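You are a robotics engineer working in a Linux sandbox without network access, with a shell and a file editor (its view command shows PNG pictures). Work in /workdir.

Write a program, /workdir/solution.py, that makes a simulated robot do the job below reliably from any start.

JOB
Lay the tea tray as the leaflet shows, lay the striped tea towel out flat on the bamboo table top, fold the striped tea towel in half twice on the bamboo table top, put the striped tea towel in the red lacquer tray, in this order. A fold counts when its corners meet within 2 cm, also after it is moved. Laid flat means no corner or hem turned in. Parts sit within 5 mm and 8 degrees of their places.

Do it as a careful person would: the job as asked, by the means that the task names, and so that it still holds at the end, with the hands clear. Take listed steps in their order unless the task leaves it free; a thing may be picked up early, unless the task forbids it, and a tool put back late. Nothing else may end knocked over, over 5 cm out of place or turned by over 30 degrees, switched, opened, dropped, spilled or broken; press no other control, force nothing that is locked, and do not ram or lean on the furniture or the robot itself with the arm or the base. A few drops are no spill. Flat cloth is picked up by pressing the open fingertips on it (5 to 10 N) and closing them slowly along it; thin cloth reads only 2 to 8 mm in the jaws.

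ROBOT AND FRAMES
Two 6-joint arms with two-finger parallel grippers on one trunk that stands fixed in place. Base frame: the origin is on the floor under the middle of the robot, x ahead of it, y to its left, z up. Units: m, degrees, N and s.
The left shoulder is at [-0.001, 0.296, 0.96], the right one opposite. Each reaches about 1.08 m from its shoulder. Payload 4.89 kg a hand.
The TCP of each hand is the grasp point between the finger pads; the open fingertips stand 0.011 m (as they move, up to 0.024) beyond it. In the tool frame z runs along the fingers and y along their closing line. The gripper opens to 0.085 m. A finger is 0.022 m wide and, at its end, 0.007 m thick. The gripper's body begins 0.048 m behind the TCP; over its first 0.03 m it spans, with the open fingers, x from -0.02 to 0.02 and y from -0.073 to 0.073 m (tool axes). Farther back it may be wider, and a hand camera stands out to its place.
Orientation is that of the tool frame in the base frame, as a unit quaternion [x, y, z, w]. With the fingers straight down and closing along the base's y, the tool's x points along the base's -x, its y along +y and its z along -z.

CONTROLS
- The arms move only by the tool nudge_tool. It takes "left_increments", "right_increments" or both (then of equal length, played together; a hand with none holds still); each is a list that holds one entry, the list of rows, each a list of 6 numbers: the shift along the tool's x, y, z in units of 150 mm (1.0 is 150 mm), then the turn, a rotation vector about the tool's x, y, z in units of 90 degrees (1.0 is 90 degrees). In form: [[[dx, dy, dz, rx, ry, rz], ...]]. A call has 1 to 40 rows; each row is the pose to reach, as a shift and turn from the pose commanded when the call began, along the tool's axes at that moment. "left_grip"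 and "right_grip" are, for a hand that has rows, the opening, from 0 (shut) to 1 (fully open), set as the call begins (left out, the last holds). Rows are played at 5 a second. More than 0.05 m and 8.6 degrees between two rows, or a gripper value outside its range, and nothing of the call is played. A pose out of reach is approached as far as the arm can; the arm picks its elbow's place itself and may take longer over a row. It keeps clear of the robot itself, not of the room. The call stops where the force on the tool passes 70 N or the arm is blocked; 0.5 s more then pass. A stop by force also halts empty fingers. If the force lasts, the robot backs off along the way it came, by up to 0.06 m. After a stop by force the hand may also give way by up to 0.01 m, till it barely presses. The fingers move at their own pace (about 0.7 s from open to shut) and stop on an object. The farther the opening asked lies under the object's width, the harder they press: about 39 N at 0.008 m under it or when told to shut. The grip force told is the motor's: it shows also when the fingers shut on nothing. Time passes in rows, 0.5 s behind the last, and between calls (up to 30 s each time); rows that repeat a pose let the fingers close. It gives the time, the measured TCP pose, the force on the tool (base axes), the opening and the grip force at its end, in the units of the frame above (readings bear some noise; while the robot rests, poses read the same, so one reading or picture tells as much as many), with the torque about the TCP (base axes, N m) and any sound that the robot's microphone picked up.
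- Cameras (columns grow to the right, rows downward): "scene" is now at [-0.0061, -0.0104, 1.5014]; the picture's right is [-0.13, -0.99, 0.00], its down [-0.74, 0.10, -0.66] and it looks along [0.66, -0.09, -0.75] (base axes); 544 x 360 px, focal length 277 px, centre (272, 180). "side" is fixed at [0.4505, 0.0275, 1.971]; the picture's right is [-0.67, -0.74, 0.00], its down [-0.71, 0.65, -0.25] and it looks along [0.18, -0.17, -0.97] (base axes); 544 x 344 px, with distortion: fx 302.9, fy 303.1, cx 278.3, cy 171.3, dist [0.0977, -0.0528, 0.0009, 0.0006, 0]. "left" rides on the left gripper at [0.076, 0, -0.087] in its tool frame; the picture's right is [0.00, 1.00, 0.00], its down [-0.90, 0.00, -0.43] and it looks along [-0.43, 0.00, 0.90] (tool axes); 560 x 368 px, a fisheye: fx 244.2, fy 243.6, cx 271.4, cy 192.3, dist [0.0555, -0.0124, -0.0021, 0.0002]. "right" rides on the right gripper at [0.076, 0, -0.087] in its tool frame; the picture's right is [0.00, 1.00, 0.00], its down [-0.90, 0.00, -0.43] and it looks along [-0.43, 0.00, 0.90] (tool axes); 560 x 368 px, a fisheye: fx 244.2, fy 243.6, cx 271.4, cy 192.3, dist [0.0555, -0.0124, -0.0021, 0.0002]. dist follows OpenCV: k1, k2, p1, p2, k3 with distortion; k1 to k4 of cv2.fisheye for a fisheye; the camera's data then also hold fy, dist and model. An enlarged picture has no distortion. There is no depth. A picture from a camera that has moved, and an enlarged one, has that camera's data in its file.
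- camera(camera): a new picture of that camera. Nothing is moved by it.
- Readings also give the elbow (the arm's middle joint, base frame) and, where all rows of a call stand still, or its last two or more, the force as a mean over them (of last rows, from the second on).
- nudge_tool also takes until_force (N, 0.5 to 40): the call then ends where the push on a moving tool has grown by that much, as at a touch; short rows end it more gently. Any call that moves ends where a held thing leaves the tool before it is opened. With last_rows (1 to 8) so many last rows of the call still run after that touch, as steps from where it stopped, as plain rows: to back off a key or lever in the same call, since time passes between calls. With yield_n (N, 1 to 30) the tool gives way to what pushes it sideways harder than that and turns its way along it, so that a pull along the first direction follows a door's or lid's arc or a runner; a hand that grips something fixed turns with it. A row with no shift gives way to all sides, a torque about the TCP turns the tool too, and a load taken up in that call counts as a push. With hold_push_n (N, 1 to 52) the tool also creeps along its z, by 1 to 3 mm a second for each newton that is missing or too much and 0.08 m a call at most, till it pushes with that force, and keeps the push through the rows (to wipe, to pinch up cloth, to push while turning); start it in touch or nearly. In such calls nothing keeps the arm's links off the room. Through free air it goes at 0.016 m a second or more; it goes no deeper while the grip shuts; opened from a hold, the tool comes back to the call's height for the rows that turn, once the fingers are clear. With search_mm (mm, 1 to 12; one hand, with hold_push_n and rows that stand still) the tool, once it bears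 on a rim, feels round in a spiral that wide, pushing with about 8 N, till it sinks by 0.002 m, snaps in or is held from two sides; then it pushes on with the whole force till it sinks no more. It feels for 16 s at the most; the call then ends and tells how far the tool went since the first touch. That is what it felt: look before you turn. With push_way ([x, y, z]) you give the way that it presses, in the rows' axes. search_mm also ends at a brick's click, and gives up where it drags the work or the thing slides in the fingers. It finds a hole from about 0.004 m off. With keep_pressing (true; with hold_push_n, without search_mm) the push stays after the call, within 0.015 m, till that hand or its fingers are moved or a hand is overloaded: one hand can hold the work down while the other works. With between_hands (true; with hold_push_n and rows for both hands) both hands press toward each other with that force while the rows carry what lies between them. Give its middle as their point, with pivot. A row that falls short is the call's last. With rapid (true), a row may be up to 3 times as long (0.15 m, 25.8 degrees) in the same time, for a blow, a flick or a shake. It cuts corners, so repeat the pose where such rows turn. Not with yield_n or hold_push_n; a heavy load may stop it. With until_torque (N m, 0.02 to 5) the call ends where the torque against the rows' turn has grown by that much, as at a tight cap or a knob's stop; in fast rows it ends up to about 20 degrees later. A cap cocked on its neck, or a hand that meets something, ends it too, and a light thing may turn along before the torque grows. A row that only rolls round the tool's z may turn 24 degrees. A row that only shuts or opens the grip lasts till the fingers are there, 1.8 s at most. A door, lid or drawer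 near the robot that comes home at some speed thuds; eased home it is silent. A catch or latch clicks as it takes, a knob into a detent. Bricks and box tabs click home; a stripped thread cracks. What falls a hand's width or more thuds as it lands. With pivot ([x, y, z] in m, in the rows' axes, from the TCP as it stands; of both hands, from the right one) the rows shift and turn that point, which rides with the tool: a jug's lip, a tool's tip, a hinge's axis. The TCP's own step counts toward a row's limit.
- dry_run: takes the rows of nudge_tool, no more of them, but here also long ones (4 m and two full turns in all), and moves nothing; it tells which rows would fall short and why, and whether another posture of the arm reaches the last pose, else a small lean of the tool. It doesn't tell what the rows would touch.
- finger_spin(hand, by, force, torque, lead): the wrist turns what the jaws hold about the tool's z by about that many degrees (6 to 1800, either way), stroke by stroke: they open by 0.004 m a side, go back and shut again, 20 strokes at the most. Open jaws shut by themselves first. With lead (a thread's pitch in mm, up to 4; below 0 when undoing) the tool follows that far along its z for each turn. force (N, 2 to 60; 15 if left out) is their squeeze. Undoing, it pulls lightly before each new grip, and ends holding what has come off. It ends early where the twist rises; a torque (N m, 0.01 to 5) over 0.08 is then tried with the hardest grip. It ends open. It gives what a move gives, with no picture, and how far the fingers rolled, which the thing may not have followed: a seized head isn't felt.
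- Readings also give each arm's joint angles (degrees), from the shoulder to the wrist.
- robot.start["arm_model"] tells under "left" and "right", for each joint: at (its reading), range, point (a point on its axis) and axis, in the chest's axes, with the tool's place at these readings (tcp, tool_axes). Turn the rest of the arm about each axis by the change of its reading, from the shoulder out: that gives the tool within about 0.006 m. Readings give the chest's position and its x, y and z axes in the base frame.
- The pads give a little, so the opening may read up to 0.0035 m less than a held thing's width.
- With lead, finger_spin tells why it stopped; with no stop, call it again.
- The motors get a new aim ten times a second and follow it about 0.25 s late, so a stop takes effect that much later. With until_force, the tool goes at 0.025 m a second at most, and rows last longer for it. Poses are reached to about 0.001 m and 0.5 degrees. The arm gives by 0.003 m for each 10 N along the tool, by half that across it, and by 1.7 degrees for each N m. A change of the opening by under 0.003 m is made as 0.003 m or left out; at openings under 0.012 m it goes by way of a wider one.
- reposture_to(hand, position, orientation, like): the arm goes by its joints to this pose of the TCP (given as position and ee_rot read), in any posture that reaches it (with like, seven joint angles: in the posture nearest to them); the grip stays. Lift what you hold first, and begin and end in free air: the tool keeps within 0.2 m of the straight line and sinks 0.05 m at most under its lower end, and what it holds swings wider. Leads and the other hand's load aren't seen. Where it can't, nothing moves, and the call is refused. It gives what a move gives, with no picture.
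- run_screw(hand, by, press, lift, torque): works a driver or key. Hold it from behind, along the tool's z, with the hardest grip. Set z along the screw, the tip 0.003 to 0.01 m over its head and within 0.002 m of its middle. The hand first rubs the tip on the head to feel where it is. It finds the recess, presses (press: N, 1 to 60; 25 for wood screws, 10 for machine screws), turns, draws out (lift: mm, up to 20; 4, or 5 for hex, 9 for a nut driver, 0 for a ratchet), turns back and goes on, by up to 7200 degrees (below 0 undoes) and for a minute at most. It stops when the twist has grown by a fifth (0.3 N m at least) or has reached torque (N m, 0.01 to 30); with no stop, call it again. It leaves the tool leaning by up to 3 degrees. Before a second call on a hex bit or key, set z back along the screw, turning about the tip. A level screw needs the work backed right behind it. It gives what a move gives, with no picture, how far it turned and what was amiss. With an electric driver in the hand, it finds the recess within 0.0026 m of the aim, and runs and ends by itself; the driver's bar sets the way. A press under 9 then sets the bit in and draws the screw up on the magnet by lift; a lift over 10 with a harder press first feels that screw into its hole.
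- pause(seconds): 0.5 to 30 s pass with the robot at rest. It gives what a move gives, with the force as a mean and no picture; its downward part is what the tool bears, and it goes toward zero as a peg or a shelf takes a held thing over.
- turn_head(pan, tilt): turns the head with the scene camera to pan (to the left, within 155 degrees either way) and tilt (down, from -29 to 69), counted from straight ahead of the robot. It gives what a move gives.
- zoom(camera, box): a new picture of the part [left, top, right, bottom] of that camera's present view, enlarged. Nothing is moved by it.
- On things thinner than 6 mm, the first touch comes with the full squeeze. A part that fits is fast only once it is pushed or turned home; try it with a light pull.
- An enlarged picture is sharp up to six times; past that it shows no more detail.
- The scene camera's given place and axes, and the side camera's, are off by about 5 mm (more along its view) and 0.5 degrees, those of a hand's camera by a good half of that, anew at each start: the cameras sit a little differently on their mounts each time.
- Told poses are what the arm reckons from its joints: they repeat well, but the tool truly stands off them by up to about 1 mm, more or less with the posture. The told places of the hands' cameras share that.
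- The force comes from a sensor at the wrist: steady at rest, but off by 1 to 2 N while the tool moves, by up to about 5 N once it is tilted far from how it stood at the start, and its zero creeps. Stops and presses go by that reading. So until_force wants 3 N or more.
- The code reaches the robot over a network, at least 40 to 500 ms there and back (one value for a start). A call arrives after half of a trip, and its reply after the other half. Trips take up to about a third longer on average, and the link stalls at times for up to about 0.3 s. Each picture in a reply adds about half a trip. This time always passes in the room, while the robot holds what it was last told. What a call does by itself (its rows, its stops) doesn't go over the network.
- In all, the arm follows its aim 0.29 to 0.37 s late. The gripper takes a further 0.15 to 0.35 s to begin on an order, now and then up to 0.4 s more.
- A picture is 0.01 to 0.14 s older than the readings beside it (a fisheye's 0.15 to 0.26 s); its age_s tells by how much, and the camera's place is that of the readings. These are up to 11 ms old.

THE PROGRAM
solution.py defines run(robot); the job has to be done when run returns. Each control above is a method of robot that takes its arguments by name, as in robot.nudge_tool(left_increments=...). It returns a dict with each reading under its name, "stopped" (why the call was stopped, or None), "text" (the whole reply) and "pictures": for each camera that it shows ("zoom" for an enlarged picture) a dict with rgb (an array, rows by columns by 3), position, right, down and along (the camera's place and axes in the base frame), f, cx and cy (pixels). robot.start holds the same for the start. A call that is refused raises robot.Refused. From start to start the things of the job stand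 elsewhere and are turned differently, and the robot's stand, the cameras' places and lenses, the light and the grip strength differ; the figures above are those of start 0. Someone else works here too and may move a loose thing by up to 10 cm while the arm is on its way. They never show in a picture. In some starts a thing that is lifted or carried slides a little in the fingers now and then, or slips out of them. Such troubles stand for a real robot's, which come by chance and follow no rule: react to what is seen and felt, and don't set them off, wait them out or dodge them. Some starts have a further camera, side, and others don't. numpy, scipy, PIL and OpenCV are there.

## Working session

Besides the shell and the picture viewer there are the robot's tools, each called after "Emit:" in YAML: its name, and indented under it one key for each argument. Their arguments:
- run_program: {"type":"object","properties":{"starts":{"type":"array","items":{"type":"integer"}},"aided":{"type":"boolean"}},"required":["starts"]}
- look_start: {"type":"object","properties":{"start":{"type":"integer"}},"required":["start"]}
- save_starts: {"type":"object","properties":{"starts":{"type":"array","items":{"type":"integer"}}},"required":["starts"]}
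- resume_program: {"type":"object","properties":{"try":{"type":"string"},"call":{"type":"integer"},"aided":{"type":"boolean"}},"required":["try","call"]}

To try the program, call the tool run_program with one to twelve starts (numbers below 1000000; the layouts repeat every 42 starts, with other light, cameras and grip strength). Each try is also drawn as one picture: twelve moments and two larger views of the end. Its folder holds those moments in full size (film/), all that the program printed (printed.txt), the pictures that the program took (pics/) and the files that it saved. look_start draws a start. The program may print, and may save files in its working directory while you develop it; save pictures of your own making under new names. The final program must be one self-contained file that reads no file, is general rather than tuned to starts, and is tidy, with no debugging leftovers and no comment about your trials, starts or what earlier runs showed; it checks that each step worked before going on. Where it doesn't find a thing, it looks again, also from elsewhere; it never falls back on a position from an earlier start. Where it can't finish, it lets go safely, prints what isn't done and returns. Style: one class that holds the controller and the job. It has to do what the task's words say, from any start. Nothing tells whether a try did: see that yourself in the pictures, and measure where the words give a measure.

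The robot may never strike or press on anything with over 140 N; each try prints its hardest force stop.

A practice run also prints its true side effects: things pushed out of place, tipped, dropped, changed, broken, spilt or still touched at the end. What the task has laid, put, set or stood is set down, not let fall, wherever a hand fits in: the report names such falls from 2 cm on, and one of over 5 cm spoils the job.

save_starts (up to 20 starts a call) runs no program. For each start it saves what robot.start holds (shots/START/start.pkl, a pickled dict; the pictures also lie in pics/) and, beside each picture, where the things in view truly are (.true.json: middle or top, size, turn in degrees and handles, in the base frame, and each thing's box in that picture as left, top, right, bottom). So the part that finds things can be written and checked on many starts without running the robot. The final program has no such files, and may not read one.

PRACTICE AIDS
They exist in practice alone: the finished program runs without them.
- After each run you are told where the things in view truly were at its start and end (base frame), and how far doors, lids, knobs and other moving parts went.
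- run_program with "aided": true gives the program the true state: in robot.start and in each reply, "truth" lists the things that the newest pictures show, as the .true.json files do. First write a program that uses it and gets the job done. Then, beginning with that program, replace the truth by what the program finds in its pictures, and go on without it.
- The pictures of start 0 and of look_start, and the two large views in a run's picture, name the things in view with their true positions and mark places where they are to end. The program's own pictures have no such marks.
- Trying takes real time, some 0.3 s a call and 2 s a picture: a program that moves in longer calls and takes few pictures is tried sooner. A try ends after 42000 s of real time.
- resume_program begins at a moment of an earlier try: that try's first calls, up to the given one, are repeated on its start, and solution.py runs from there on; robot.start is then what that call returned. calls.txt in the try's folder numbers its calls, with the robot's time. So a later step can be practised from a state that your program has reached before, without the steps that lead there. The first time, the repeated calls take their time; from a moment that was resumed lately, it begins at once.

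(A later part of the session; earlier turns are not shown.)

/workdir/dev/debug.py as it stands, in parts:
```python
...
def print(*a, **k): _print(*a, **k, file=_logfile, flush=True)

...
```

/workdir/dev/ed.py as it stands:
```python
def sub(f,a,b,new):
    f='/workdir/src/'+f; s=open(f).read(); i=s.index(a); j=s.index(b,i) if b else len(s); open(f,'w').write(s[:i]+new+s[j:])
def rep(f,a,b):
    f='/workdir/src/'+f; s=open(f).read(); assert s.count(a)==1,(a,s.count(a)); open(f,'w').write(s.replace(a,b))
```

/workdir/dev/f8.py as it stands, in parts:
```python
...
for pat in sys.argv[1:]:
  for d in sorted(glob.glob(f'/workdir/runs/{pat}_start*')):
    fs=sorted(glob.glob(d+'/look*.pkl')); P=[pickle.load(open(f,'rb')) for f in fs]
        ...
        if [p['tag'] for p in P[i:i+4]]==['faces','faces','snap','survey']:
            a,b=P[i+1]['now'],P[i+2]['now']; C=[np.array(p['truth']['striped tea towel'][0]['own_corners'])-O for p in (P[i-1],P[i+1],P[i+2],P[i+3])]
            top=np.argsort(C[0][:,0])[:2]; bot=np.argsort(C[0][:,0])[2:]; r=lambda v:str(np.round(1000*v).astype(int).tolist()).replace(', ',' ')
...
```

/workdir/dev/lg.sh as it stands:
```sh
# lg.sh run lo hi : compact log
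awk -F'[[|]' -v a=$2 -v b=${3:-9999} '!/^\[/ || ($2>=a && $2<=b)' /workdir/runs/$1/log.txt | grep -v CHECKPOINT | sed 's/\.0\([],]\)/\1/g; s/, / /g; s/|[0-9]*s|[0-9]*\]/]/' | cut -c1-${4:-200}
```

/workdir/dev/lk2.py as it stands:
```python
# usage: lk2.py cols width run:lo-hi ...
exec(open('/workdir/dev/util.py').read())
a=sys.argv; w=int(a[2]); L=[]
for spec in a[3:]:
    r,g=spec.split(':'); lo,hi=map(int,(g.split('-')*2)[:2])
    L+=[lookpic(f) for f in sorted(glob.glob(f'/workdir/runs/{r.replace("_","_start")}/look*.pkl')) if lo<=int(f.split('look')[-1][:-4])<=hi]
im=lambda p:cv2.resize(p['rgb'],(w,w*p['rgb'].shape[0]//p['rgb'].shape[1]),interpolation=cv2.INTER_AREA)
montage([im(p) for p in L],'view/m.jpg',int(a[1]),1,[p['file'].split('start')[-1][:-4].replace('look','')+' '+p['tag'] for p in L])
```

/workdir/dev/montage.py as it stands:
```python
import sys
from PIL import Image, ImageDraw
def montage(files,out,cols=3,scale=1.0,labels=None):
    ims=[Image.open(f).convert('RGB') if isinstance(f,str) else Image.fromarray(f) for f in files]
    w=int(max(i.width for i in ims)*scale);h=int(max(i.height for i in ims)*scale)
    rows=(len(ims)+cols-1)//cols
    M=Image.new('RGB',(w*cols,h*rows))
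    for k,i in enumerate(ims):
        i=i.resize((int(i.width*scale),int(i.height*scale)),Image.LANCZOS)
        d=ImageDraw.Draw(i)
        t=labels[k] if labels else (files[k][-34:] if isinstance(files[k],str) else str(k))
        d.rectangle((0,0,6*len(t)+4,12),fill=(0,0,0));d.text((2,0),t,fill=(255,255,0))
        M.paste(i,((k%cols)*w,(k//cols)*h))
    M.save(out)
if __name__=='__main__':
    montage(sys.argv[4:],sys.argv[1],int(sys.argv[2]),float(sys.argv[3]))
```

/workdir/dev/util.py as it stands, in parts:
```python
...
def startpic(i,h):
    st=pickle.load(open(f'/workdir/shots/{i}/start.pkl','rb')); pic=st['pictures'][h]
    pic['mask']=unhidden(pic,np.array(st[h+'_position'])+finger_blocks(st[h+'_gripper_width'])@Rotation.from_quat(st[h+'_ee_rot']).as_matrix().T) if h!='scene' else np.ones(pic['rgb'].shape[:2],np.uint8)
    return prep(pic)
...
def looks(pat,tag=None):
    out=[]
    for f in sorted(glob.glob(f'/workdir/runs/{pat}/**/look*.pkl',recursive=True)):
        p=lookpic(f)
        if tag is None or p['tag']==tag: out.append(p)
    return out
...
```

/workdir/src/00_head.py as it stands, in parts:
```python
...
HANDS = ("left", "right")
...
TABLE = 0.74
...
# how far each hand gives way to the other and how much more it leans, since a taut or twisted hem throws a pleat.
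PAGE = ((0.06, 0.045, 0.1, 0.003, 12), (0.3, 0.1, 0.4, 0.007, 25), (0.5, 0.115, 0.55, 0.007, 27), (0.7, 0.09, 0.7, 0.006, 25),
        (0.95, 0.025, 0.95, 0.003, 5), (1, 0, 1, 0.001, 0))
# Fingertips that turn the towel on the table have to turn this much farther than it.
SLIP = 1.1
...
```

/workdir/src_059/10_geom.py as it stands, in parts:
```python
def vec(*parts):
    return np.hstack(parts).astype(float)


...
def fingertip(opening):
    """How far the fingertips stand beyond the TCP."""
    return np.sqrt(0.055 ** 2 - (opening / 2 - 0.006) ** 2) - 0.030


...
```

View /workdir/view/m.jpg

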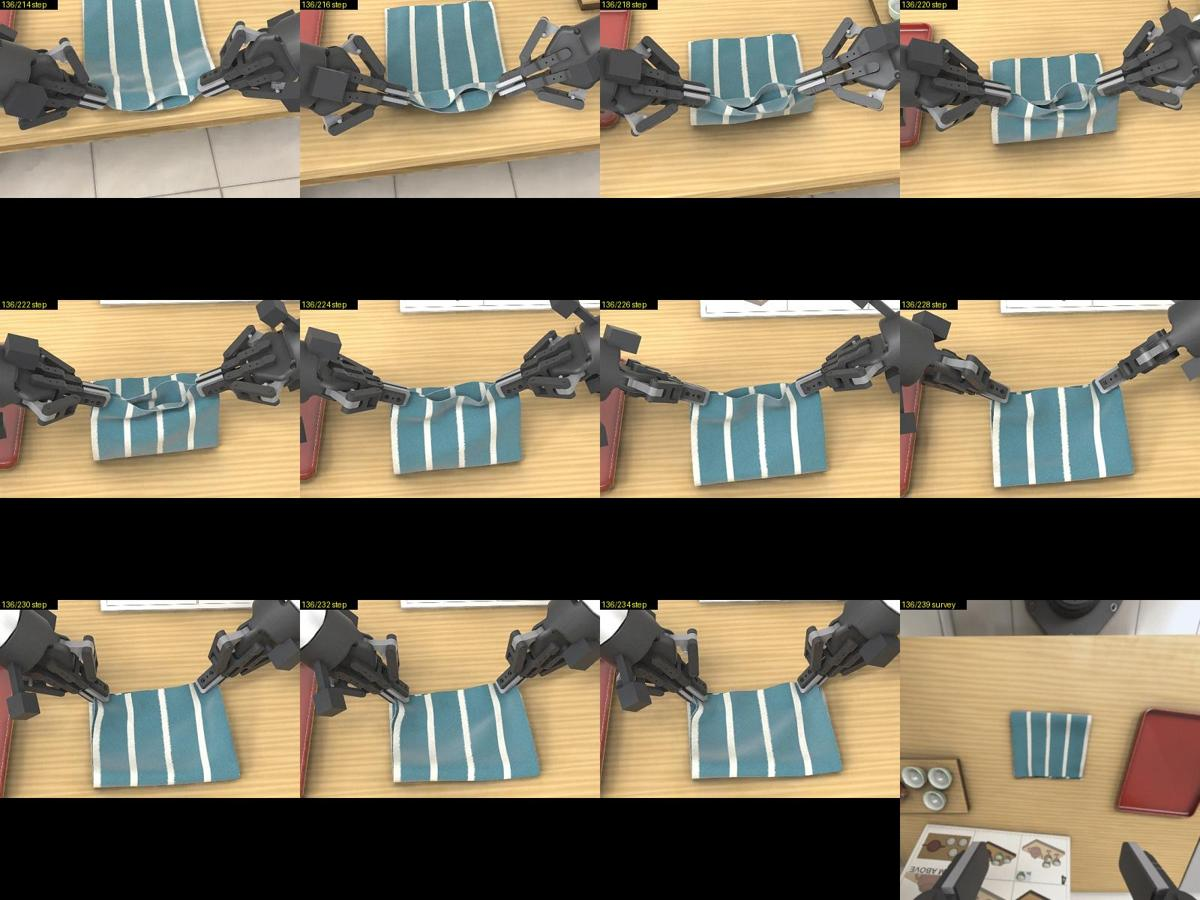

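```bash
cd /workdir; cat > dev/p_tmp.py <<'EOF'
exec(open('ed.py').read())
sub('00_head.py','PAGE = (','# Fingertips that turn','''PAGE = ((0.06, 0.045, 0.1, 0.002, 12), (0.3, 0.1, 0.4, 0.004, 25), (0.5, 0.115, 0.55, 0.005, 27),
        (0.7, 0.09, 0.7, 0.004, 25), (0.95, 0.025, 0.95, 0.003, 5), (1, 0, 1, 0.001, 0))
''')
EOF
cd dev; python3 p_tmp.py; cd ..; cat dev/t45.py; for s in 110 128 188; do echo == $s; sh dev/lg.sh 059_start$s 100 430 150 | grep "check0\|SHEET\|stroke_out\|lay_flat\|draw_over\|lay_doubled" | sed 's/stroke_out .*\]\] \([0-9]\)/stroke \1/; s/TOWEL check0//; s/ -> None//; s/\[{.*//' | cut -c1-110; done
```

```text
exec(open('/workdir/dev/util.py').read())
# crop RUN_START:n,n  x y r (relative to front, wall)
a=sys.argv; ims=[];lab=[]
for spec in a[2:]:
    r,ns,xy=spec.split(':'); x,y,rad=map(float,xy.split(','))
    d=f'/workdir/runs/{r.replace("_","_start")}'
    S=pickle.load(open(sorted(glob.glob(d+'/state*.pkl'))[0],'rb'))
    for n in ns.split(','):
        p=lookpic(d+f'/look{int(n):03d}.pkl'); pts=grid(vec(S['front']+x/1000,S['wall']+y/1000),rad/1000,rad/200000,TABLE+.002)
        t,s=sample(p,pts); ims.append(flip(disp(t))); lab.append(r+':'+n)
montage(ims,'/workdir/view/m.jpg',int(a[1]),1,lab)
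== 110
[109]  [[259 624 1] [197 523 2] [231 399 1] [288 567 11]] 0.22 0.802 [0.0852 0.0852]
[109] SHEET False ([100 210 168 165] 0.0141 [2 6 26 10]) area 0.218
[121] lay_doubled []
[124]  [[64 661 15] [217 474 1] [57 273 1] [236 441 1]] 0.38 0.773 [0.0504 0.0852]
[124] SHEET False ([258 66 230 410] 0.0146 [3 1 1 17]) area 0.374
[136] draw_over_edge 
[139]  [[369 588 12] [21 588 1] [28 325 9] [366 339 1]] 0.93 0.763 [0.0504 0.0852]
[139] SHEET False ([353 271 343 297] 0.011 [26 11 3 4]) area 0.928
[159] lay_flat 
[162]  [[373 593 6] [18 606 1] [45 335 20] [361 301 1]] 0.99 0.762 [0 0.0848]
[162] SHEET True ([353 290 353 299] 0.0085 [20 2 2 3]) area 0.987
[170] stroke_out [[[0.5424000024795532 -0.3310000002384186] [0.8949999809265137 -0.3361999988555908] [0.900900
[173]  [[374 593 5] [18 606 1] [30 320 15] [359 300 1]] 0.98 0.755 [0 0.0848]
[173] SHEET True ([350 292 355 297] 0.0081 [9 2 1 4]) area 0.987
[185] draw_over_edge 
[188]  [[46 592 1] [343 607 10] [361 327 24] [68 299 9]] 0.91 0.764 [0.0504 0.0852]
[188] SHEET False ([313 297 332 297] 0.0039 [2 0 5 2]) area 0.912
[208] lay_flat 
[211]  [[20 610 1] [376 610 1] [347 323 1] [25 318 9]] 1.0 0.756 [0 0.0848]
[211] SHEET True ([351 295 359 298] 0.0072 [3 12 3 2]) area 1.003
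[219] stroke_out [[[0.5552999973297119 -0.3276999890804291] [0.9063000082969666 -0.3222000002861023] [0.909300
[222]  [[20 610 1] [377 606 1] [349 321 1] [27 317 9]] 1.0 0.754 [0 0.0852]
[222] SHEET True ([350 290 359 300] 0.0043 [3 13 3 4]) area 0.995
[234] lay_doubled []
[237]  [[54 662 6] [260 388 1] [49 233 1] [245 454 1]] 0.53 0.759 [0.0504 0.0852]
[237] SHEET False ([286 103 241 455] 0.0076 [15 1 1 3]) area 0.521
[254]  [[285 575 11] [221 397 1] [125 294 10] [299 460 14]] 0.28 0.78 [0.0504 0.0852]
[254] SHEET False None area 0.277
[266] lay_doubled []
[269]  [[55 659 14] [197 440 14] [49 265 6] [260 456 1]] 0.49 0.768 [0.05 0.0852]
[269] SHEET False ([249 91 277 438] 0.0089 [11 3 4 6]) area 0.484
[281] draw_over_edge 
[284]  [[367 590 10] [67 615 1] [37 362 21] [359 337 1]] 0.82 0.768 [0.0504 0.0852]
[284] SHEET False ([364 237 310 285] 0.018 [29 11 1 4]) area 0.827
[309] lay_flat 
[312]  [[365 576 9] [14 607 1] [25 327 17] [339 290 1]] 0.98 0.757 [0 0.0852]
[312] SHEET True ([353 292 354 292] 0.0095 [18 4 0 2]) area 0.980
[320] stroke_out [[[0.5227000117301941 -0.3260999917984009] [0.8745999932289124 -0.35030001401901245] [0.89679
[323]  [[364 576 9] [14 605 1] [13 319 17] [336 290 1]] 0.97 0.757 [0 0.0852]
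[323] SHEET True ([350 291 353 292] 0.0083 [10 4 1 2]) area 0.976
[335] draw_over_edge 
[338]  [[54 598 1] [350 609 10] [356 327 21] [70 309 10]] 0.9 0.761 [0.05 0.0852]
[338] SHEET False ([313 296 330 297] 0.0039 [4 1 4 3]) area 0.909
[358] lay_flat 
[361]  [[23 601 2] [378 602 1] [339 317 1] [26 314 10]] 0.96 0.755 [0 0.0848]
[361] SHEET True ([353 295 356 297] 0.0114 [4 20 3 4]) area 0.996
[369] stroke_out [[[0.5544999837875366 -0.3303999900817871] [0.9078999757766724 -0.3303000032901764] [0.910300
[372]  [[25 601 1] [380 589 1] [347 310 1] [32 312 10]] 0.96 0.75 [0 0.0848]
[372] SHEET False ([343 283 357 299] 0.002 [3 9 2 5]) area 0.968
[384] lay_doubled []
[387]  [[52 653 20] [258 389 2] [56 229 1] [241 453 1]] 0.52 0.762 [0.05 0.0852]
[387] SHEET False ([287 94 251 459] 0.0086 [21 2 1 7]) area 0.524
[399] draw_over_edge 
[402]  [[10 584 3] [348 595 1] [357 359 1] [47 297 10]] 0.93 0.757 [0.05 0.0852]
[402] SHEET False ([340 277 349 298] 0.0044 [4 12 16 5]) area 0.935
[422] lay_flat 
[425]  [[22 612 3] [370 602 1] [350 345 1] [22 321 10]] 0.97 0.756 [0 0.0852]
[425] SHEET True ([345 288 361 298] 0.0037 [4 15 9 4]) area 0.981
== 128
[105] lay_doubled []
[108]  [[52 665 26] [201 469 1] [53 255 13] [251 464 1]] 0.42 0.769 [0.0499 0.0853]
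[108] SHEET False ([280 55 223 405] 0.0107 [1 10 6 6]) area 0.407
[120] draw_over_edge 
[123]  [[367 593 9] [54 593 10] [17 311 1] [368 308 1]] 0.93 0.758 [0.0499 0.0848]
[123] SHEET False ([362 273 326 300] 0.0026 [10 5 5 11]) area 0.936
[143] lay_flat 
[146]  [[378 617 7] [38 599 8] [27 317 1] [380 322 1]] 0.98 0.748 [0 0.0853]
[146] SHEET False ([354 290 368 299] 0.0077 [3 1 3 11]) area 1.014
[158] draw_over_edge 
[161]  [[335 607 1] [47 593 8] [35 311 1] [349 314 1]] 0.9 0.77 [0.0499 0.0853]
[161] SHEET False ([333 292 330 296] 0.0021 [5 1 2 12]) area 0.931
[181] lay_flat 
[184]  [[381 611 2] [38 597 8] [27 314 1] [381 318 1]] 1.0 0.748 [0 0.0853]
[184] SHEET True ([355 294 362 297] 0.0119 [4 2 2 14]) area 1.011
[192] stroke_out [[[0.45660001039505005 -0.2768999934196472] [0.8115000128746033 -0.27059999108314514] [0.8115
[195]  [[381 611 2] [29 606 10] [27 314 1] [382 318 1]] 1.0 0.75 [0 0.0853]
[195] SHEET False ([352 293 373 299] 0.0129 [2 1 1 6]) area 1.024
[207] lay_doubled []
[210]  [[263 375 1] [84 652 5] [249 468 5] [11 230 1]] 0.52 0.762 [0.0499 0.0853]
[210] SHEET False ([253 120 241 425] 0.0136 [0 4 3 5]) area 0.516
[222] draw_over_edge 
[225]  [[361 617 3] [16 586 12] [48 295 1] [372 333 3]] 0.94 0.769 [0.0507 0.0853]
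[225] SHEET False ([325 287 361 295] 0.0051 [3 8 5 5]) area 0.952
[245] lay_flat 
[248]  [[349 574 1] [61 610 12] [23 320 1] [329 285 1]] 0.92 0.756 [0 0.0853]
[248] SHEET False ([335 293 326 296] 0.0149 [2 3 3 3]) area 0.935
[260] lay_doubled []
[263]  [[56 633 3] [214 425 1] [37 223 15] [244 480 1]] 0.52 0.762 [0.0499 0.0853]
[263] SHEET False ([271 107 249 444] 0.0182 [1 4 15 8]) area 0.520
[275] draw_over_edge 
[278]  [[343 563 1] [80 614 12] [21 335 8] [357 333 10]] 0.9 0.768 [0.0497 0.0853]
[278] SHEET False ([361 278 312 297] 0.0145 [3 21 3 8]) area 0.915
[298] lay_flat 
[301]  [[376 608 6] [39 596 9] [29 312 1] [363 338 1]] 1.0 0.75 [0 0.0853]
[301] SHEET True ([356 290 357 297] 0.0038 [5 12 6 11]) area 0.995
[309] stroke_out [[[0.45680001378059387 -0.27880001068115234] [0.8125 -0.2651999890804291] [0.810699999332428 
[317] stroke_out [[[0.45680001378059387 -0.27880001068115234] [0.8125 -0.2651999890804291] [0.810699999332428 
[325] stroke_out [[[0.45680001378059387 -0.27880001068115234] [0.8125 -0.2651999890804291] [0.810699999332428 
[328]  [[377 609 6] [31 604 12] [29 312 1] [365 336 1]] 1.0 0.752 [0 0.0853]
[328] SHEET True ([356 289 359 298] 0.0118 [4 12 4 8]) area 1.003
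[340] lay_doubled []
[343]  [[36 644 14] [240 383 1] [40 186 13] [231 454 1]] 0.53 0.756 [0.0499 0.0853]
[343] SHEET False ([251 110 264 457] 0.0133 [6 1 1 18]) area 0.526
[355] draw_over_edge 
[358]  [[384 594 1] [98 628 13] [12 353 6] [353 361 12]] 0.82 0.768 [0.0499 0.0853]
[358] SHEET False ([365 218 304 302] 0.0569 [10 22 3 15]) area 0.815
[378] lay_flat 
[381]  [[381 612 6] [40 594 8] [30 310 1] [367 334 1]] 1.0 0.748 [0 0.0853]
[381] SHEET True ([354 292 362 298] 0.0094 [2 12 2 5]) area 1.012
[389] stroke_out [[[0.46070000529289246 -0.2800000011920929] [0.8147000074386597 -0.26829999685287476] [0.8116
[397] stroke_out [[[0.46070000529289246 -0.2800000011920929] [0.8147000074386597 -0.26829999685287476] [0.8116
[400]  [[381 612 6] [32 603 11] [30 310 1] [368 333 1]] 1.0 0.751 [0 0.0848]
[400] SHEET False ([353 291 371 301] 0.0128 [2 12 2 6]) area 1.020
[412] draw_over_edge 
[415]  [[346 610 2] [39 597 12] [39 305 1] [359 317 9]] 0.91 0.768 [0.0499 0.0853]
[415] SHEET False ([331 294 340 293] 0.0083 [2 3 3 0]) area 0.944
== 188
[109] lay_doubled []
[112]  [[44 653 2] [184 439 1] [76 220 5] [267 477 1]] 0.53 0.77 [0.0495 0.0852]
[112] SHEET False None area 0.526
[124] draw_over_edge 
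[127]  [[373 583 19] [41 584 11] [16 302 1] [359 346 1]] 0.92 0.761 [0.0495 0.0852]
[127] SHEET False ([362 267 333 301] 0.0119 [12 18 1 12]) area 0.930
[147] lay_flat 
[150]  [[384 602 4] [42 588 8] [28 305 1] [367 323 1]] 1.0 0.748 [0 0.0852]
[150] SHEET True ([356 291 354 298] 0.0017 [5 12 0 11]) area 0.997
[158] stroke_out [[[0.5105000138282776 -0.33889999985694885] [0.8668000102043152 -0.33250001072883606] [0.8661
[166] stroke_out [[[0.5105000138282776 -0.33889999985694885] [0.8668000102043152 -0.33250001072883606] [0.8661
[174] stroke_out [[[0.5105000138282776 -0.33889999985694885] [0.8668000102043152 -0.33250001072883606] [0.8661
[177]  [[384 602 4] [33 596 10] [29 305 1] [367 323 1]] 1.0 0.75 [0 0.0852]
[177] SHEET True ([356 292 354 298] 0.0014 [5 11 0 4]) area 0.999
[189] draw_over_edge 
[192]  [[43 610 1] [350 593 20] [336 307 8] [50 324 11]] 0.92 0.76 [0.0495 0.0852]
[192] SHEET False ([327 296 326 295] 0.0022 [9 1 1 2]) area 0.922
[212] lay_flat 
[215]  [[27 601 1] [379 599 1] [384 305 1] [41 317 11]] 1.0 0.751 [0 0.0852]
[215] SHEET True ([359 298 356 296] 0.0027 [11 5 4 1]) area 1.010
[223] stroke_out [[[0.510200023651123 -0.33329999446868896] [0.8693000078201294 -0.34119999408721924] [0.86959
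[231] stroke_out [[[0.510200023651123 -0.33329999446868896] [0.8693000078201294 -0.34119999408721924] [0.86959
[234]  [[27 601 1] [379 599 1] [384 305 1] [32 309 10]] 1.0 0.75 [0 0.0852]
[234] SHEET True ([357 296 357 296] 0.0033 [3 5 4 2]) area 1.010
[249] SHEET True ([179 296 178 303] 0.0019 [6 1 3 4]) area 1.020
[259] SHEET True ([285 177 304 173] 0.004 [1 3 4 7]) area 0.986
[269] SHEET True ([282 176 296 175] 0.0168 [4 3 2 14]) area 0.962
[286] SHEET False ([142 197 156 179] 0.002 [2 5 20 0]) area 1.063
[290]  [[260 562 5] [257 562 4] [278 541 11] [281 520 1]] 0.26 0.769 [0.0201 0.0852]
[290] SHEET False ([142 197 156 178] 0.0018 [2 5 19 0]) area 0.265
[316]  [[191 497 1] [171 499 10] [217 353 1] [190 382 1]] 0.23 0.781 [0.0501 0.0852]
[316] SHEET False ([159 119 140 310] 0.0228 [64 4 0 23]) area 0.223
[329]  [[119 318 11] [113 309 30] [242 312 1] [231 330 1]] 0.21 0.787 [0.0501 0.0849]
[329] SHEET False ([192 115 176 148] 0.016 [14 29 21 31]) area 0.217
[357]  [[55 389 3] [50 425 6] [129 344 1] [170 297 1]] 0.24 0.788 [0.0501 0.0852]
[357] SHEET False ([121 153 288 163] 0.0194 [14 5 38 11]) area 0.247
[370]  [[205 420 3] [220 428 7] [187 290 28] [175 251 31]] 0.25 0.783 [0.0501 0.0852]
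[370] SHEET False ([117 232 113 231] 0.015 [21 14 4 0]) area 0.249
[382] lay_doubled []
[385]  [[305 352 1] [285 345 1] [138 404 1] [129 370 25]] 0.28 0.792 [0.0501 0.0852]
[385] SHEET False ([332 151 186 146] 0.0193 [39 18 28 3]) area 0.291
[398]  [[156 359 1] [118 335 4] [82 464 1] [291 492 10]] 0.39 0.777 [0.0501 0.0852]
[398] SHEET False ([244 142 297 230] 0.014 [27 4 24 2]) area 0.395
[410] lay_doubled []
[413]  [[258 418 8] [297 551 3] [109 577 20] [123 296 8]] 0.56 0.773 [0.0495 0.0852]
[413] SHEET False ([218 237 240 278] 0.0192 [4 1 5 9]) area 0.565
[425] draw_over_edge 
[428]  [[10 360 8] [360 354 3] [377 506 8] [54 554 7]] 0.79 0.769 [0.0495 0.0852]
[428] SHEET False ([357 222 349 253] 0.0174 [7 19 2 9]) area 0.788
```

```bash
cd /workdir; python3 dev/t45.py 6 059_128:184,195,301,328,381,400:45,595,50 059_128:184,195,301,328,381,400:360,335,50 059_110:162,173:45,325,50 059_110:211,222,361,372:355,320,50 059_188:150,177:45,590,50 059_188:150,177:360,325,50 059_188:215,234:45,320,50; python3 -c "
from PIL import Image
im=Image.open('/workdir/view/m.jpg'); print(im.size); im.resize((1560,im.size[1]*1560//im.size[0])).save('/workdir/view/m.jpg')"
```

```text
(2406, 1604)
```

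View /workdir/view/m.jpg

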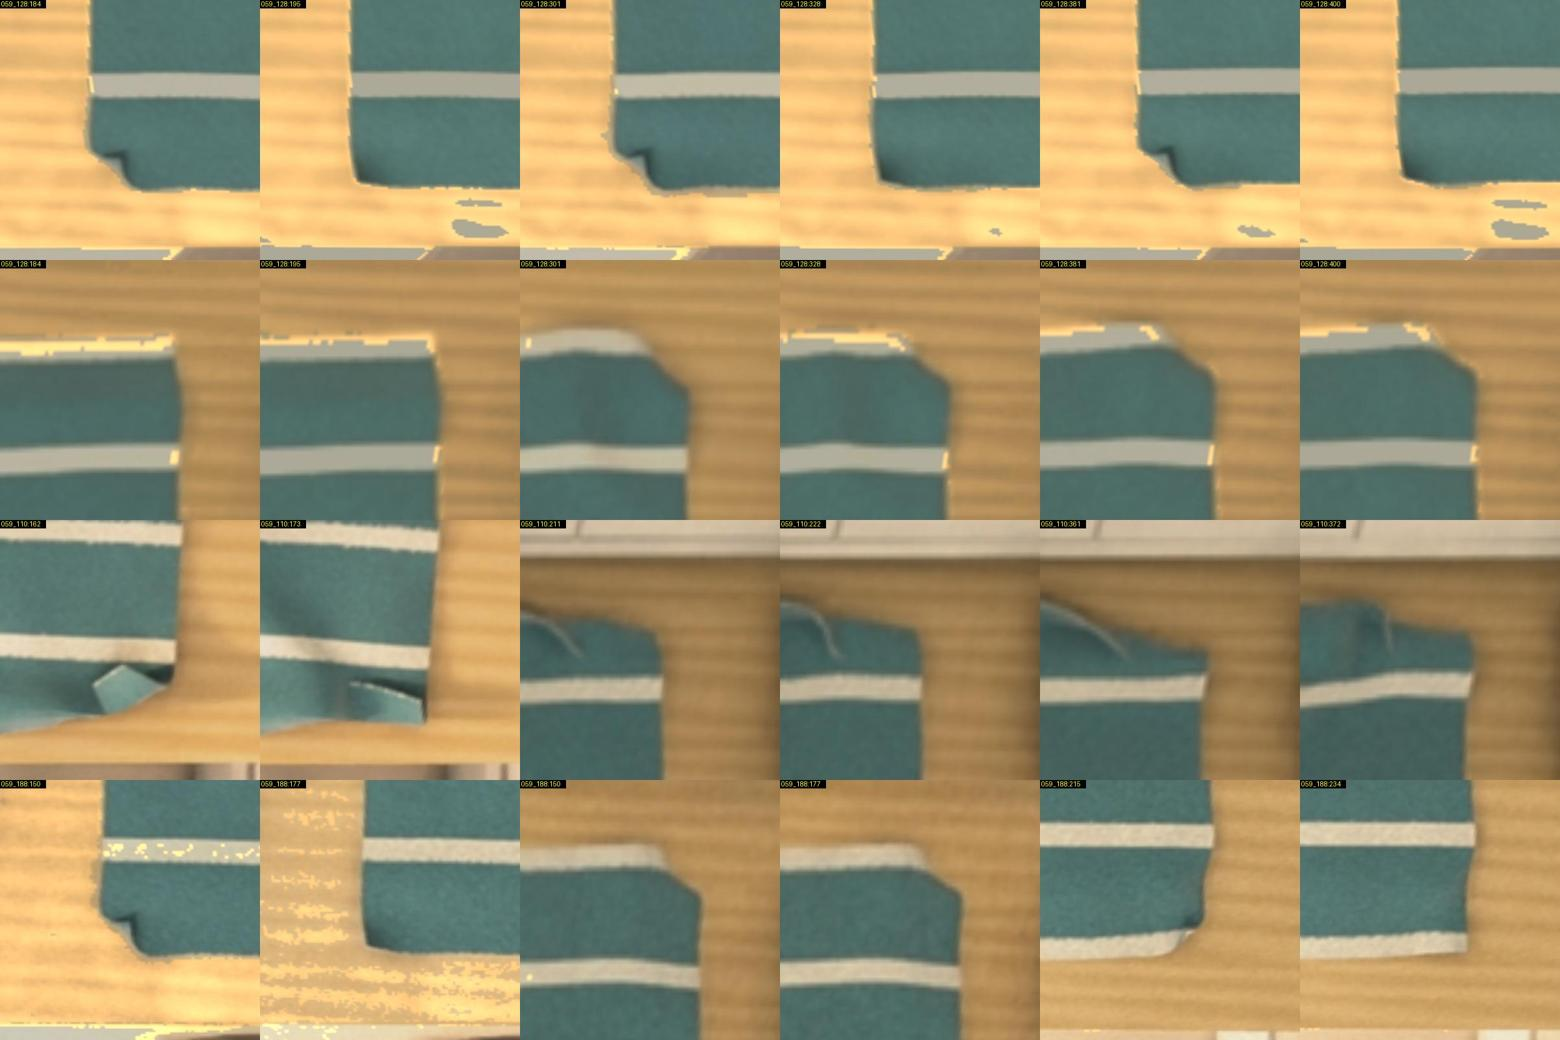

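```bash
cd /workdir; sh dev/lg.sh 059_start188 234 287 200 | grep -v "push"; sh dev/lg.sh 059_start85 300 364 200 | grep -v "push"; python3 dev/lk2.py 5 320 059_188:249-286 059_85:318-363
```

```text
[234] TOWEL check0 [[27 601 1] [379 599 1] [384 305 1] [32 309 10]] 1.0 0.75 [0 0.0852]
[234] SHEET True ([357 296 357 296] 0.0033 [3 5 4 2]) area 1.010
[238] pinch {'left': [0.694 -0.061 0.7658 -90.1159 -0 -0] 'right': [0.6935 -0.3173 0.7658 89.8841 0 0]}  [0.0027 0.0039]
[240] TOWEL carry [[-53 604 34] [-53 600 38] [-47 306 35] [-62 311 36]] 0.08 0.951 [0.0027 0.0033]
[242] TOWEL carry [[38 605 7] [38 602 5] [37 306 1] [42 311 12]] 0.51 0.762 [0.0027 0.0027]
[244] TOWEL laid [[38 605 7] [38 602 5] [38 306 1] [42 311 12]] 0.51 0.762 [0.0027 0.0027]
[244]    tips [[200 581 10] [200 328 10]] [[0.3 0.7 -0.3] [-0.6 -0.6 1.6]]
[249] TOWEL check1 [[38 605 6] [37 602 5] [37 306 1] [42 311 11]] 0.52 0.751 [0.0216 0.0852]
[249] SHEET True ([179 296 178 303] 0.0019 [6 1 3 4]) area 1.020
[255] STOP stopped in row 10 (left hand): the held thing left the tool; the commanded pose is now the measured one
[259] TOWEL check1 [[320 574 7] [317 574 5] [21 577 1] [27 573 11]] 0.5 0.755 [0.0852 0.0852]
[259] SHEET True ([285 177 304 173] 0.004 [1 3 4 7]) area 0.986
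[269] TOWEL check1 [[274 567 7] [271 567 5] [-22 575 -6] [-21 571 5]] 0.5 0.747 [0.0852 0.0852]
[269] SHEET True ([282 176 296 175] 0.0168 [4 3 2 14]) area 0.962
[279] TOWEL faces [[267 567 6] [265 567 5] [-28 563 7] [-26 561 7]] 0.5 0.768 [0.0039 0.0039]
[279]    tips [[-13 560 5] [-13 424 6]] [[0.3 -2.3 -1.9] [0.2 3.5 1.9]]
[281] TOWEL carry [[259 567 8] [254 567 6] [279 549 14] [280 526 1]] 0.25 0.777 [0.0021 0.0039]
[286] TOWEL check2 [[260 562 5] [257 562 4] [278 541 11] [281 520 1]] 0.26 0.769 [0.0201 0.0852]
[286] SHEET False ([142 197 156 179] 0.002 [2 5 20 0]) area 1.063
Taking the towel anew: the fold came out uneven.
[286] put_towel_down [] -> None
Traceback (most recent call last):
  File "solution.py" line 1873 in run
    s.work(); s.log('END')
    ~~~~~~^^
  File "solution.py" line 1724 in work
    step()
    ~~~~^^
  File "solution.py" line 1710 in put_towel_away
    return self.put_in_tray(self.second_fold(self.first_fold(self.spread_towel(lying))))
                                                             ~~~~~~~~~~~~~~~~~^^^^^^^
  File "solution.py" line 1395 in spread_towel
    sheet = lies_as(view TOWEL 0.012 0.035)
  File "solution.py" line 1844 in lies_as
    if time.time()-S.t0>LIMIT and size.prod()>.1: raise KeyError('time')
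                                                  ^^^^^^^^^^^^^^^^^^^^^^
KeyError: 'time'

[301] TOWEL check1 [[276 595 1] [271 592 6] [-24 602 10] [-18 601 5]] 0.51 0.75 [0.0851 0.0851]
[301] SHEET True ([282 176 300 177] 0.0195 [6 4 2 5]) area 0.979
[311] TOWEL faces [[276 595 1] [271 592 6] [-18 599 19] [-12 598 17]] 0.5 0.764 [0.0029 0.0025]
[311]    tips [[-9 590 7] [-9 449 7]] [[0 -5.9 -1] [-0.2 6.6 -0.2]]
[313] TOWEL carry [[262 598 1] [258 594 11] [261 583 22] [264 581 21]] 0.25 0.773 [0.0032 0.0025]
[318] TOWEL check2 [[261 605 1] [257 602 9] [271 589 1] [269 589 4]] 0.25 0.761 [0.0199 0.0851]
[318] SHEET True ([141 185 147 181] 0.0035 [2 9 8 2]) area 1.011
[321] TOWEL close [[261 605 1] [257 602 9] [271 589 1] [269 589 4]] 0.25 0.761 [0.0851 0.0851]
[326] STOP stopped in row 12 (left hand): the held thing left the tool; the commanded pose is now the measured one
[330] TOWEL check2 [[65 526 1] [68 522 10] [80 537 1] [80 533 4]] 0.26 0.761 [0.0851 0.0851]
[330] SHEET True ([179 143 184 151] 0.003 [3 3 8 8]) area 1.024
[336] STOP stopped in row 12 (left hand): the held thing left the tool; the commanded pose is now the measured one
[340] TOWEL check2 [[-28 541 -9] [-28 537 1] [-12 550 -3] [-15 547 2]] 0.25 0.761 [0.0851 0.0851]
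[340] SHEET True ([172 142 164 154] 0.0035 [5 1 8 1]) area 0.953
[350] TOWEL check2 [[-26 544 -5] [-26 539 5] [-10 553 -1] [-13 549 3]] 0.26 0.763 [0.0851 0.0851]
[350] SHEET True ([170 143 166 155] 0.0032 [5 1 7 1]) area 0.958
[352] find_red_tray [] -> [[0.7443 0.2092] -4.7636]
[361] STOP stopped in row 4 (left hand): the held thing left the tool; the commanded pose is now the measured one
[363] TOWEL faces [[-27 523 -12] [-26 517 6] [-12 532 -4] [-16 525 -2]] 0.26 0.763 [0 0.0851]
[363]    tips [[-6 530 5] [50 190 260]] [[0.4 -1 0] [0.1 -0.4 -0.4]]
Taking the towel anew: the fingers missed the towel's end.
[363] put_towel_down [] -> None
Taking the towel anew: the fold came out uneven.
Traceback (most recent call last):
  File "solution.py" line 1873 in run
    s.work(); s.log('END')
    ~~~~~~^^
  File "solution.py" line 1724 in work
    step()
    ~~~~^^
  File "solution.py" line 1710 in put_towel_away
    return self.put_in_tray(self.second_fold(self.first_fold(self.spread_towel(lying))))
                                                             ~~~~~~~~~~~~~~~~~^^^^^^^
  File "solution.py" line 1395 in spread_towel
    sheet = lies_as(view TOWEL 0.012 0.035)
  File "solution.py" line 1844 in lies_as
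    if time.time()-S.t0>LIMIT and size.prod()>.1: raise KeyError('time')
                                                  ^^^^^^^^^^^^^^^^^^^^^^
KeyError: 'time'
```

View /workdir/view/m.jpg

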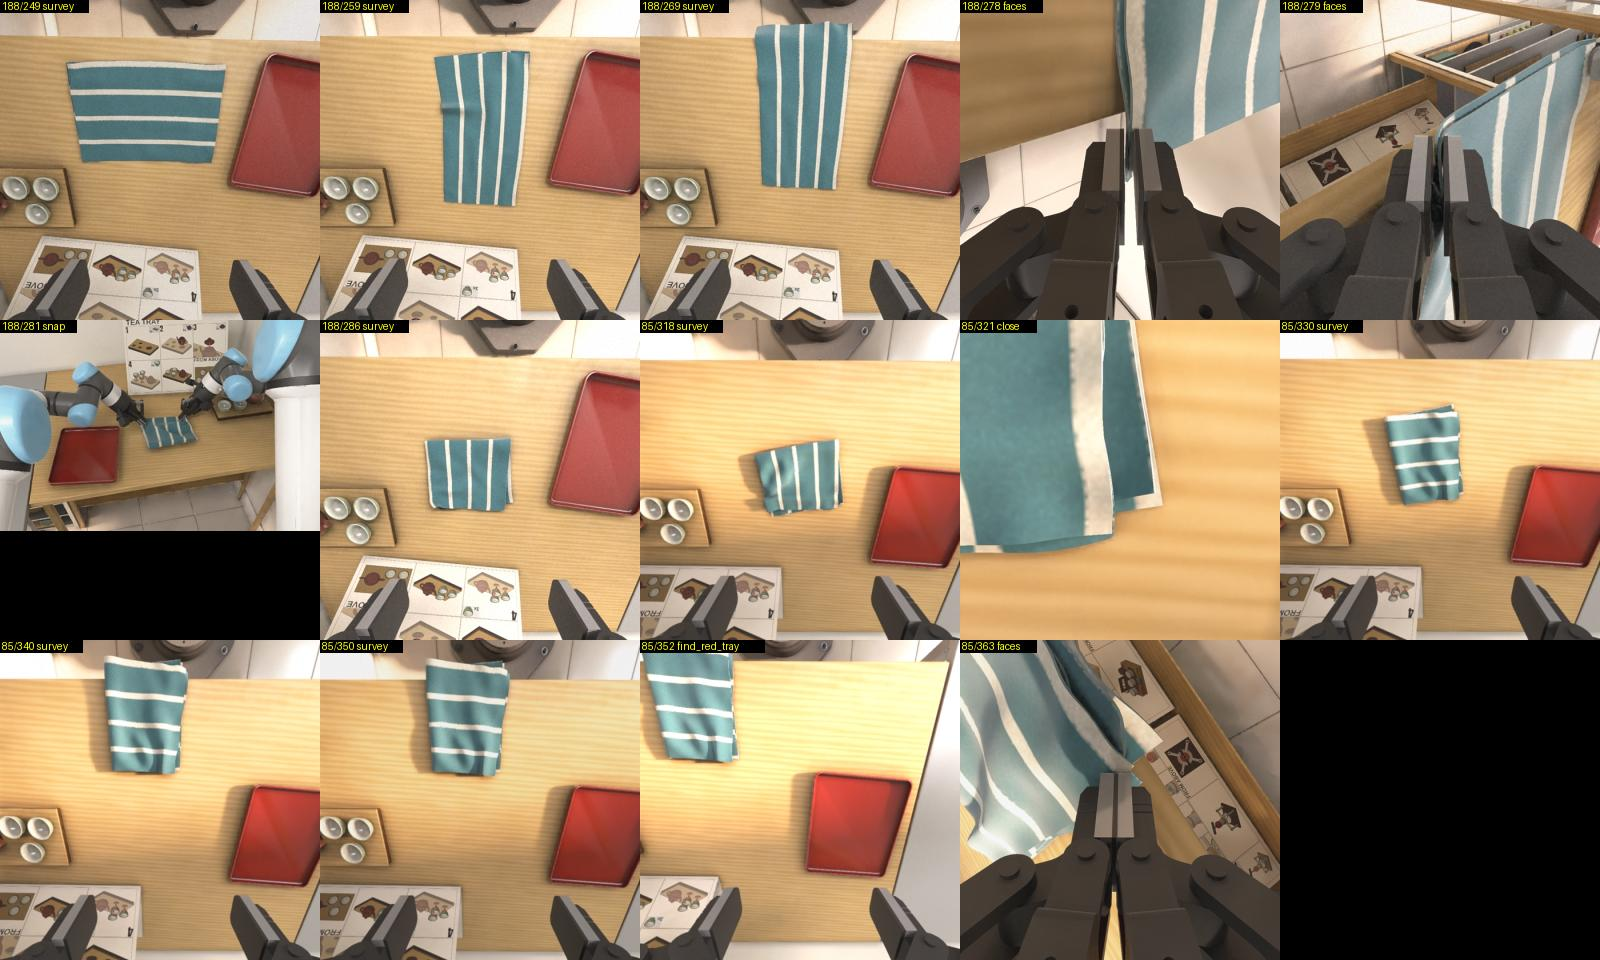

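```bash
cd /workdir; cat > dev/f9.py <<'EOF'
# how the towel shifts in scoops
exec(open('/workdir/dev/util.py').read())
def tip(n,h): return np.array(n[h+'_position'])+fingertip(n[h+'_gripper_width'])*Rotation.from_quat(n[h+'_ee_rot']).as_matrix()[:,2]
r=lambda v:str(np.round(1000*v).astype(int).tolist()).replace(', ',' ')
A=[];B=[]
for pat in sys.argv[1:]:
  for d in sorted(glob.glob(f'/workdir/runs/{pat}_start*')):
    fs=sorted(glob.glob(d+'/look*.pkl')); P=[pickle.load(open(f,'rb')) for f in fs]
    st=sorted(glob.glob(d+'/state*.pkl'))
    if not st: continue
    s=pickle.load(open(st[0],'rb')); O=vec(s['front'],s['wall'],TABLE)
    T=lambda p:np.array(p['truth']['striped tea towel'][0]['own_corners'])-O
    for i in range(2,len(P)-1):
        if P[i]['tag']=='faces' and P[i-1]['tag']!='faces':
            j=max(k for k in range(i) if P[k]['tag']=='survey'); a,b=T(P[j]),T(P[i]); n=P[i]['now']; t=tip(n,'left')-O
            name=d.split('/')[-1].replace('start','')+'@'+fs[i][-7:-4]
            if P[i+1]['tag']=='faces':
                top=np.argsort(a[:,0])[:2]
                A.append(f"{name} jut {r(a[top][:,0].mean())} z {r(a[top][:,2])} moved {r((b-a)[top].mean(0)[:2])} aim {r((a[top].mean(0)-t)[1])} depth {r((b[top].mean(0)-t)[1:])} w {[round(1e4*n[h+'_gripper_width']) for h in HANDS]}")
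            else: B.append(f"{name} jut {r(a[:,0].mean())} low {r(a[:,2].min())} top {r(P[j]['truth']['striped tea towel'][0]['top_z']-TABLE+0*a[0,0])} moved {r((b-a).mean(0)[:2])} aim {r((a.mean(0)-t)[:2])} depth {r(b.mean(0)-t)} w {round(1e4*n['left_gripper_width'])}")
print('\n'.join(A)); print(); print('\n'.join(B))
EOF
python3 dev/f9.py 052 053 059
```

```text
052_11@205 jut -17 z [-6 -5] moved [1 -3] aim 16 depth [13 15] w [40, 28]
052_12@206 jut -20 z [-5 2] moved [3 -4] aim 14 depth [11 13] w [35, 24]
052_13@219 jut -22 z [-3 -3] moved [5 -2] aim 14 depth [12 15] w [33, 33]
052_27@190 jut -20 z [-3 6] moved [4 -5] aim 18 depth [14 17] w [23, 29]
052_31@267 jut -20 z [0 0] moved [3 -4] aim 17 depth [13 15] w [32, 28]
052_7@258 jut -20 z [-2 -2] moved [3 -5] aim 17 depth [13 15] w [36, 28]
052_8@221 jut -21 z [3 -8] moved [1 -5] aim 17 depth [12 15] w [27, 27]
053_42@252 jut -22 z [-3 1] moved [1 -3] aim 12 depth [10 13] w [34, 27]
053_43@224 jut -19 z [-9 12] moved [-2 -8] aim 19 depth [11 14] w [24, 24]
053_44@206 jut -18 z [-5 -4] moved [1 -4] aim 14 depth [10 12] w [24, 24]
053_46@273 jut -19 z [2 -8] moved [3 -5] aim 21 depth [16 18] w [39, 25]
053_56@217 jut -21 z [-3 -1] moved [3 -3] aim 16 depth [13 15] w [39, 27]
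053_60@194 jut -19 z [-1 -4] moved [4 -4] aim 19 depth [16 18] w [23, 23]
059_110@656 jut -13 z [6 2] moved [-5 -7] aim 2 depth [-4 5] w [16, 80]
059_110@800 jut -18 z [2 3] moved [-6 -12] aim 5 depth [-6 0] w [16, 44]
059_136@206 jut -17 z [1 0] moved [-1 -6] aim 13 depth [7 9] w [25, 25]
059_136@600 jut -15 z [9 -2] moved [2 -5] aim 16 depth [11 14] w [25, 25]
059_136@748 jut -20 z [5 -5] moved [1 -3] aim 16 depth [13 16] w [32, 25]
059_141@400 jut -20 z [0 -2] moved [1 -4] aim 15 depth [11 13] w [29, 29]
059_141@722 jut -17 z [-14 -5] moved [-3 -6] aim 19 depth [13 15] w [32, 29]
059_145@194 jut -17 z [-6 3] moved [1 -6] aim 16 depth [10 13] w [23, 29]
059_179@303 jut -19 z [-2 -1] moved [1 -5] aim 14 depth [9 10] w [23, 23]
059_179@457 jut -19 z [-2 -8] moved [-6 -7] aim 11 depth [5 6] w [23, 32]
059_188@278 jut -22 z [-6 5] moved [-6 -11] aim 13 depth [2 2] w [39, 39]
059_199@675 jut -16 z [4 -10] moved [0 -4] aim 14 depth [10 13] w [24, 24]
059_61@194 jut -18 z [-1 -2] moved [3 -4] aim 17 depth [14 15] w [44, 23]
059_84@495 jut -15 z [7 -2] moved [6 -2] aim 16 depth [14 15] w [22, 41]
059_85@310 jut -21 z [10 5] moved [6 -3] aim 12 depth [9 11] w [29, 25]
059_85@571 jut -21 z [6 0] moved [-4 -6] aim 10 depth [5 6] w [44, 25]

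052_11@247 jut -24 low -11 top 19 moved [4 1] aim [-19 12] depth [-15 13 22] w 48
052_12@248 jut -23 low -6 top 13 moved [6 -5] aim [-17 16] depth [-11 11 18] w 44
052_13@261 jut -22 low -8 top 15 moved [4 -4] aim [-13 17] depth [-9 13 19] w 59
052_27@232 jut -21 low -2 top 14 moved [7 -2] aim [-15 14] depth [-8 13 17] w 52
052_31@309 jut -24 low -14 top 22 moved [6 -5] aim [-19 16] depth [-13 11 19] w 43
052_7@300 jut -27 low -13 top 20 moved [7 -4] aim [-22 14] depth [-15 10 21] w 60
052_8@263 jut -21 low -12 top 15 moved [6 -3] aim [-16 16] depth [-10 13 19] w 52
053_42@294 jut -24 low -14 top 14 moved [6 -5] aim [-18 15] depth [-11 10 18] w 46
053_43@266 jut -24 low -7 top 16 moved [6 -4] aim [-18 17] depth [-12 12 19] w 52
053_44@248 jut -21 low -13 top 20 moved [5 -3] aim [-15 14] depth [-11 10 18] w 41
053_46@315 jut -26 low -6 top 20 moved [6 -4] aim [-19 14] depth [-14 10 18] w 45
053_56@259 jut -24 low -14 top 19 moved [6 -6] aim [-19 19] depth [-12 13 21] w 43
053_60@236 jut -21 low -8 top 14 moved [6 -6] aim [-15 19] depth [-9 13 19] w 44
059_136@248 jut -21 low -14 top 20 moved [2 0] aim [-15 14] depth [-14 14 23] w 72
059_141@764 jut -24 low -18 top 16 moved [4 -4] aim [-18 12] depth [-14 8 18] w 45
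059_145@246 jut -23 low -9 top 13 moved [6 -6] aim [-17 17] depth [-11 11 18] w 43
059_199@717 jut -23 low -14 top 21 moved [3 -4] aim [-16 11] depth [-13 7 18] w 44
059_61@246 jut -23 low -11 top 19 moved [5 -5] aim [-18 13] depth [-13 8 17] w 39
059_84@537 jut -24 low -9 top 19 moved [7 -3] aim [-19 17] depth [-12 13 20] w 44
059_85@363 jut -19 low -5 top 23 moved [-2 -22] aim [-13 17] depth [-14 -5 -8] w 0
```

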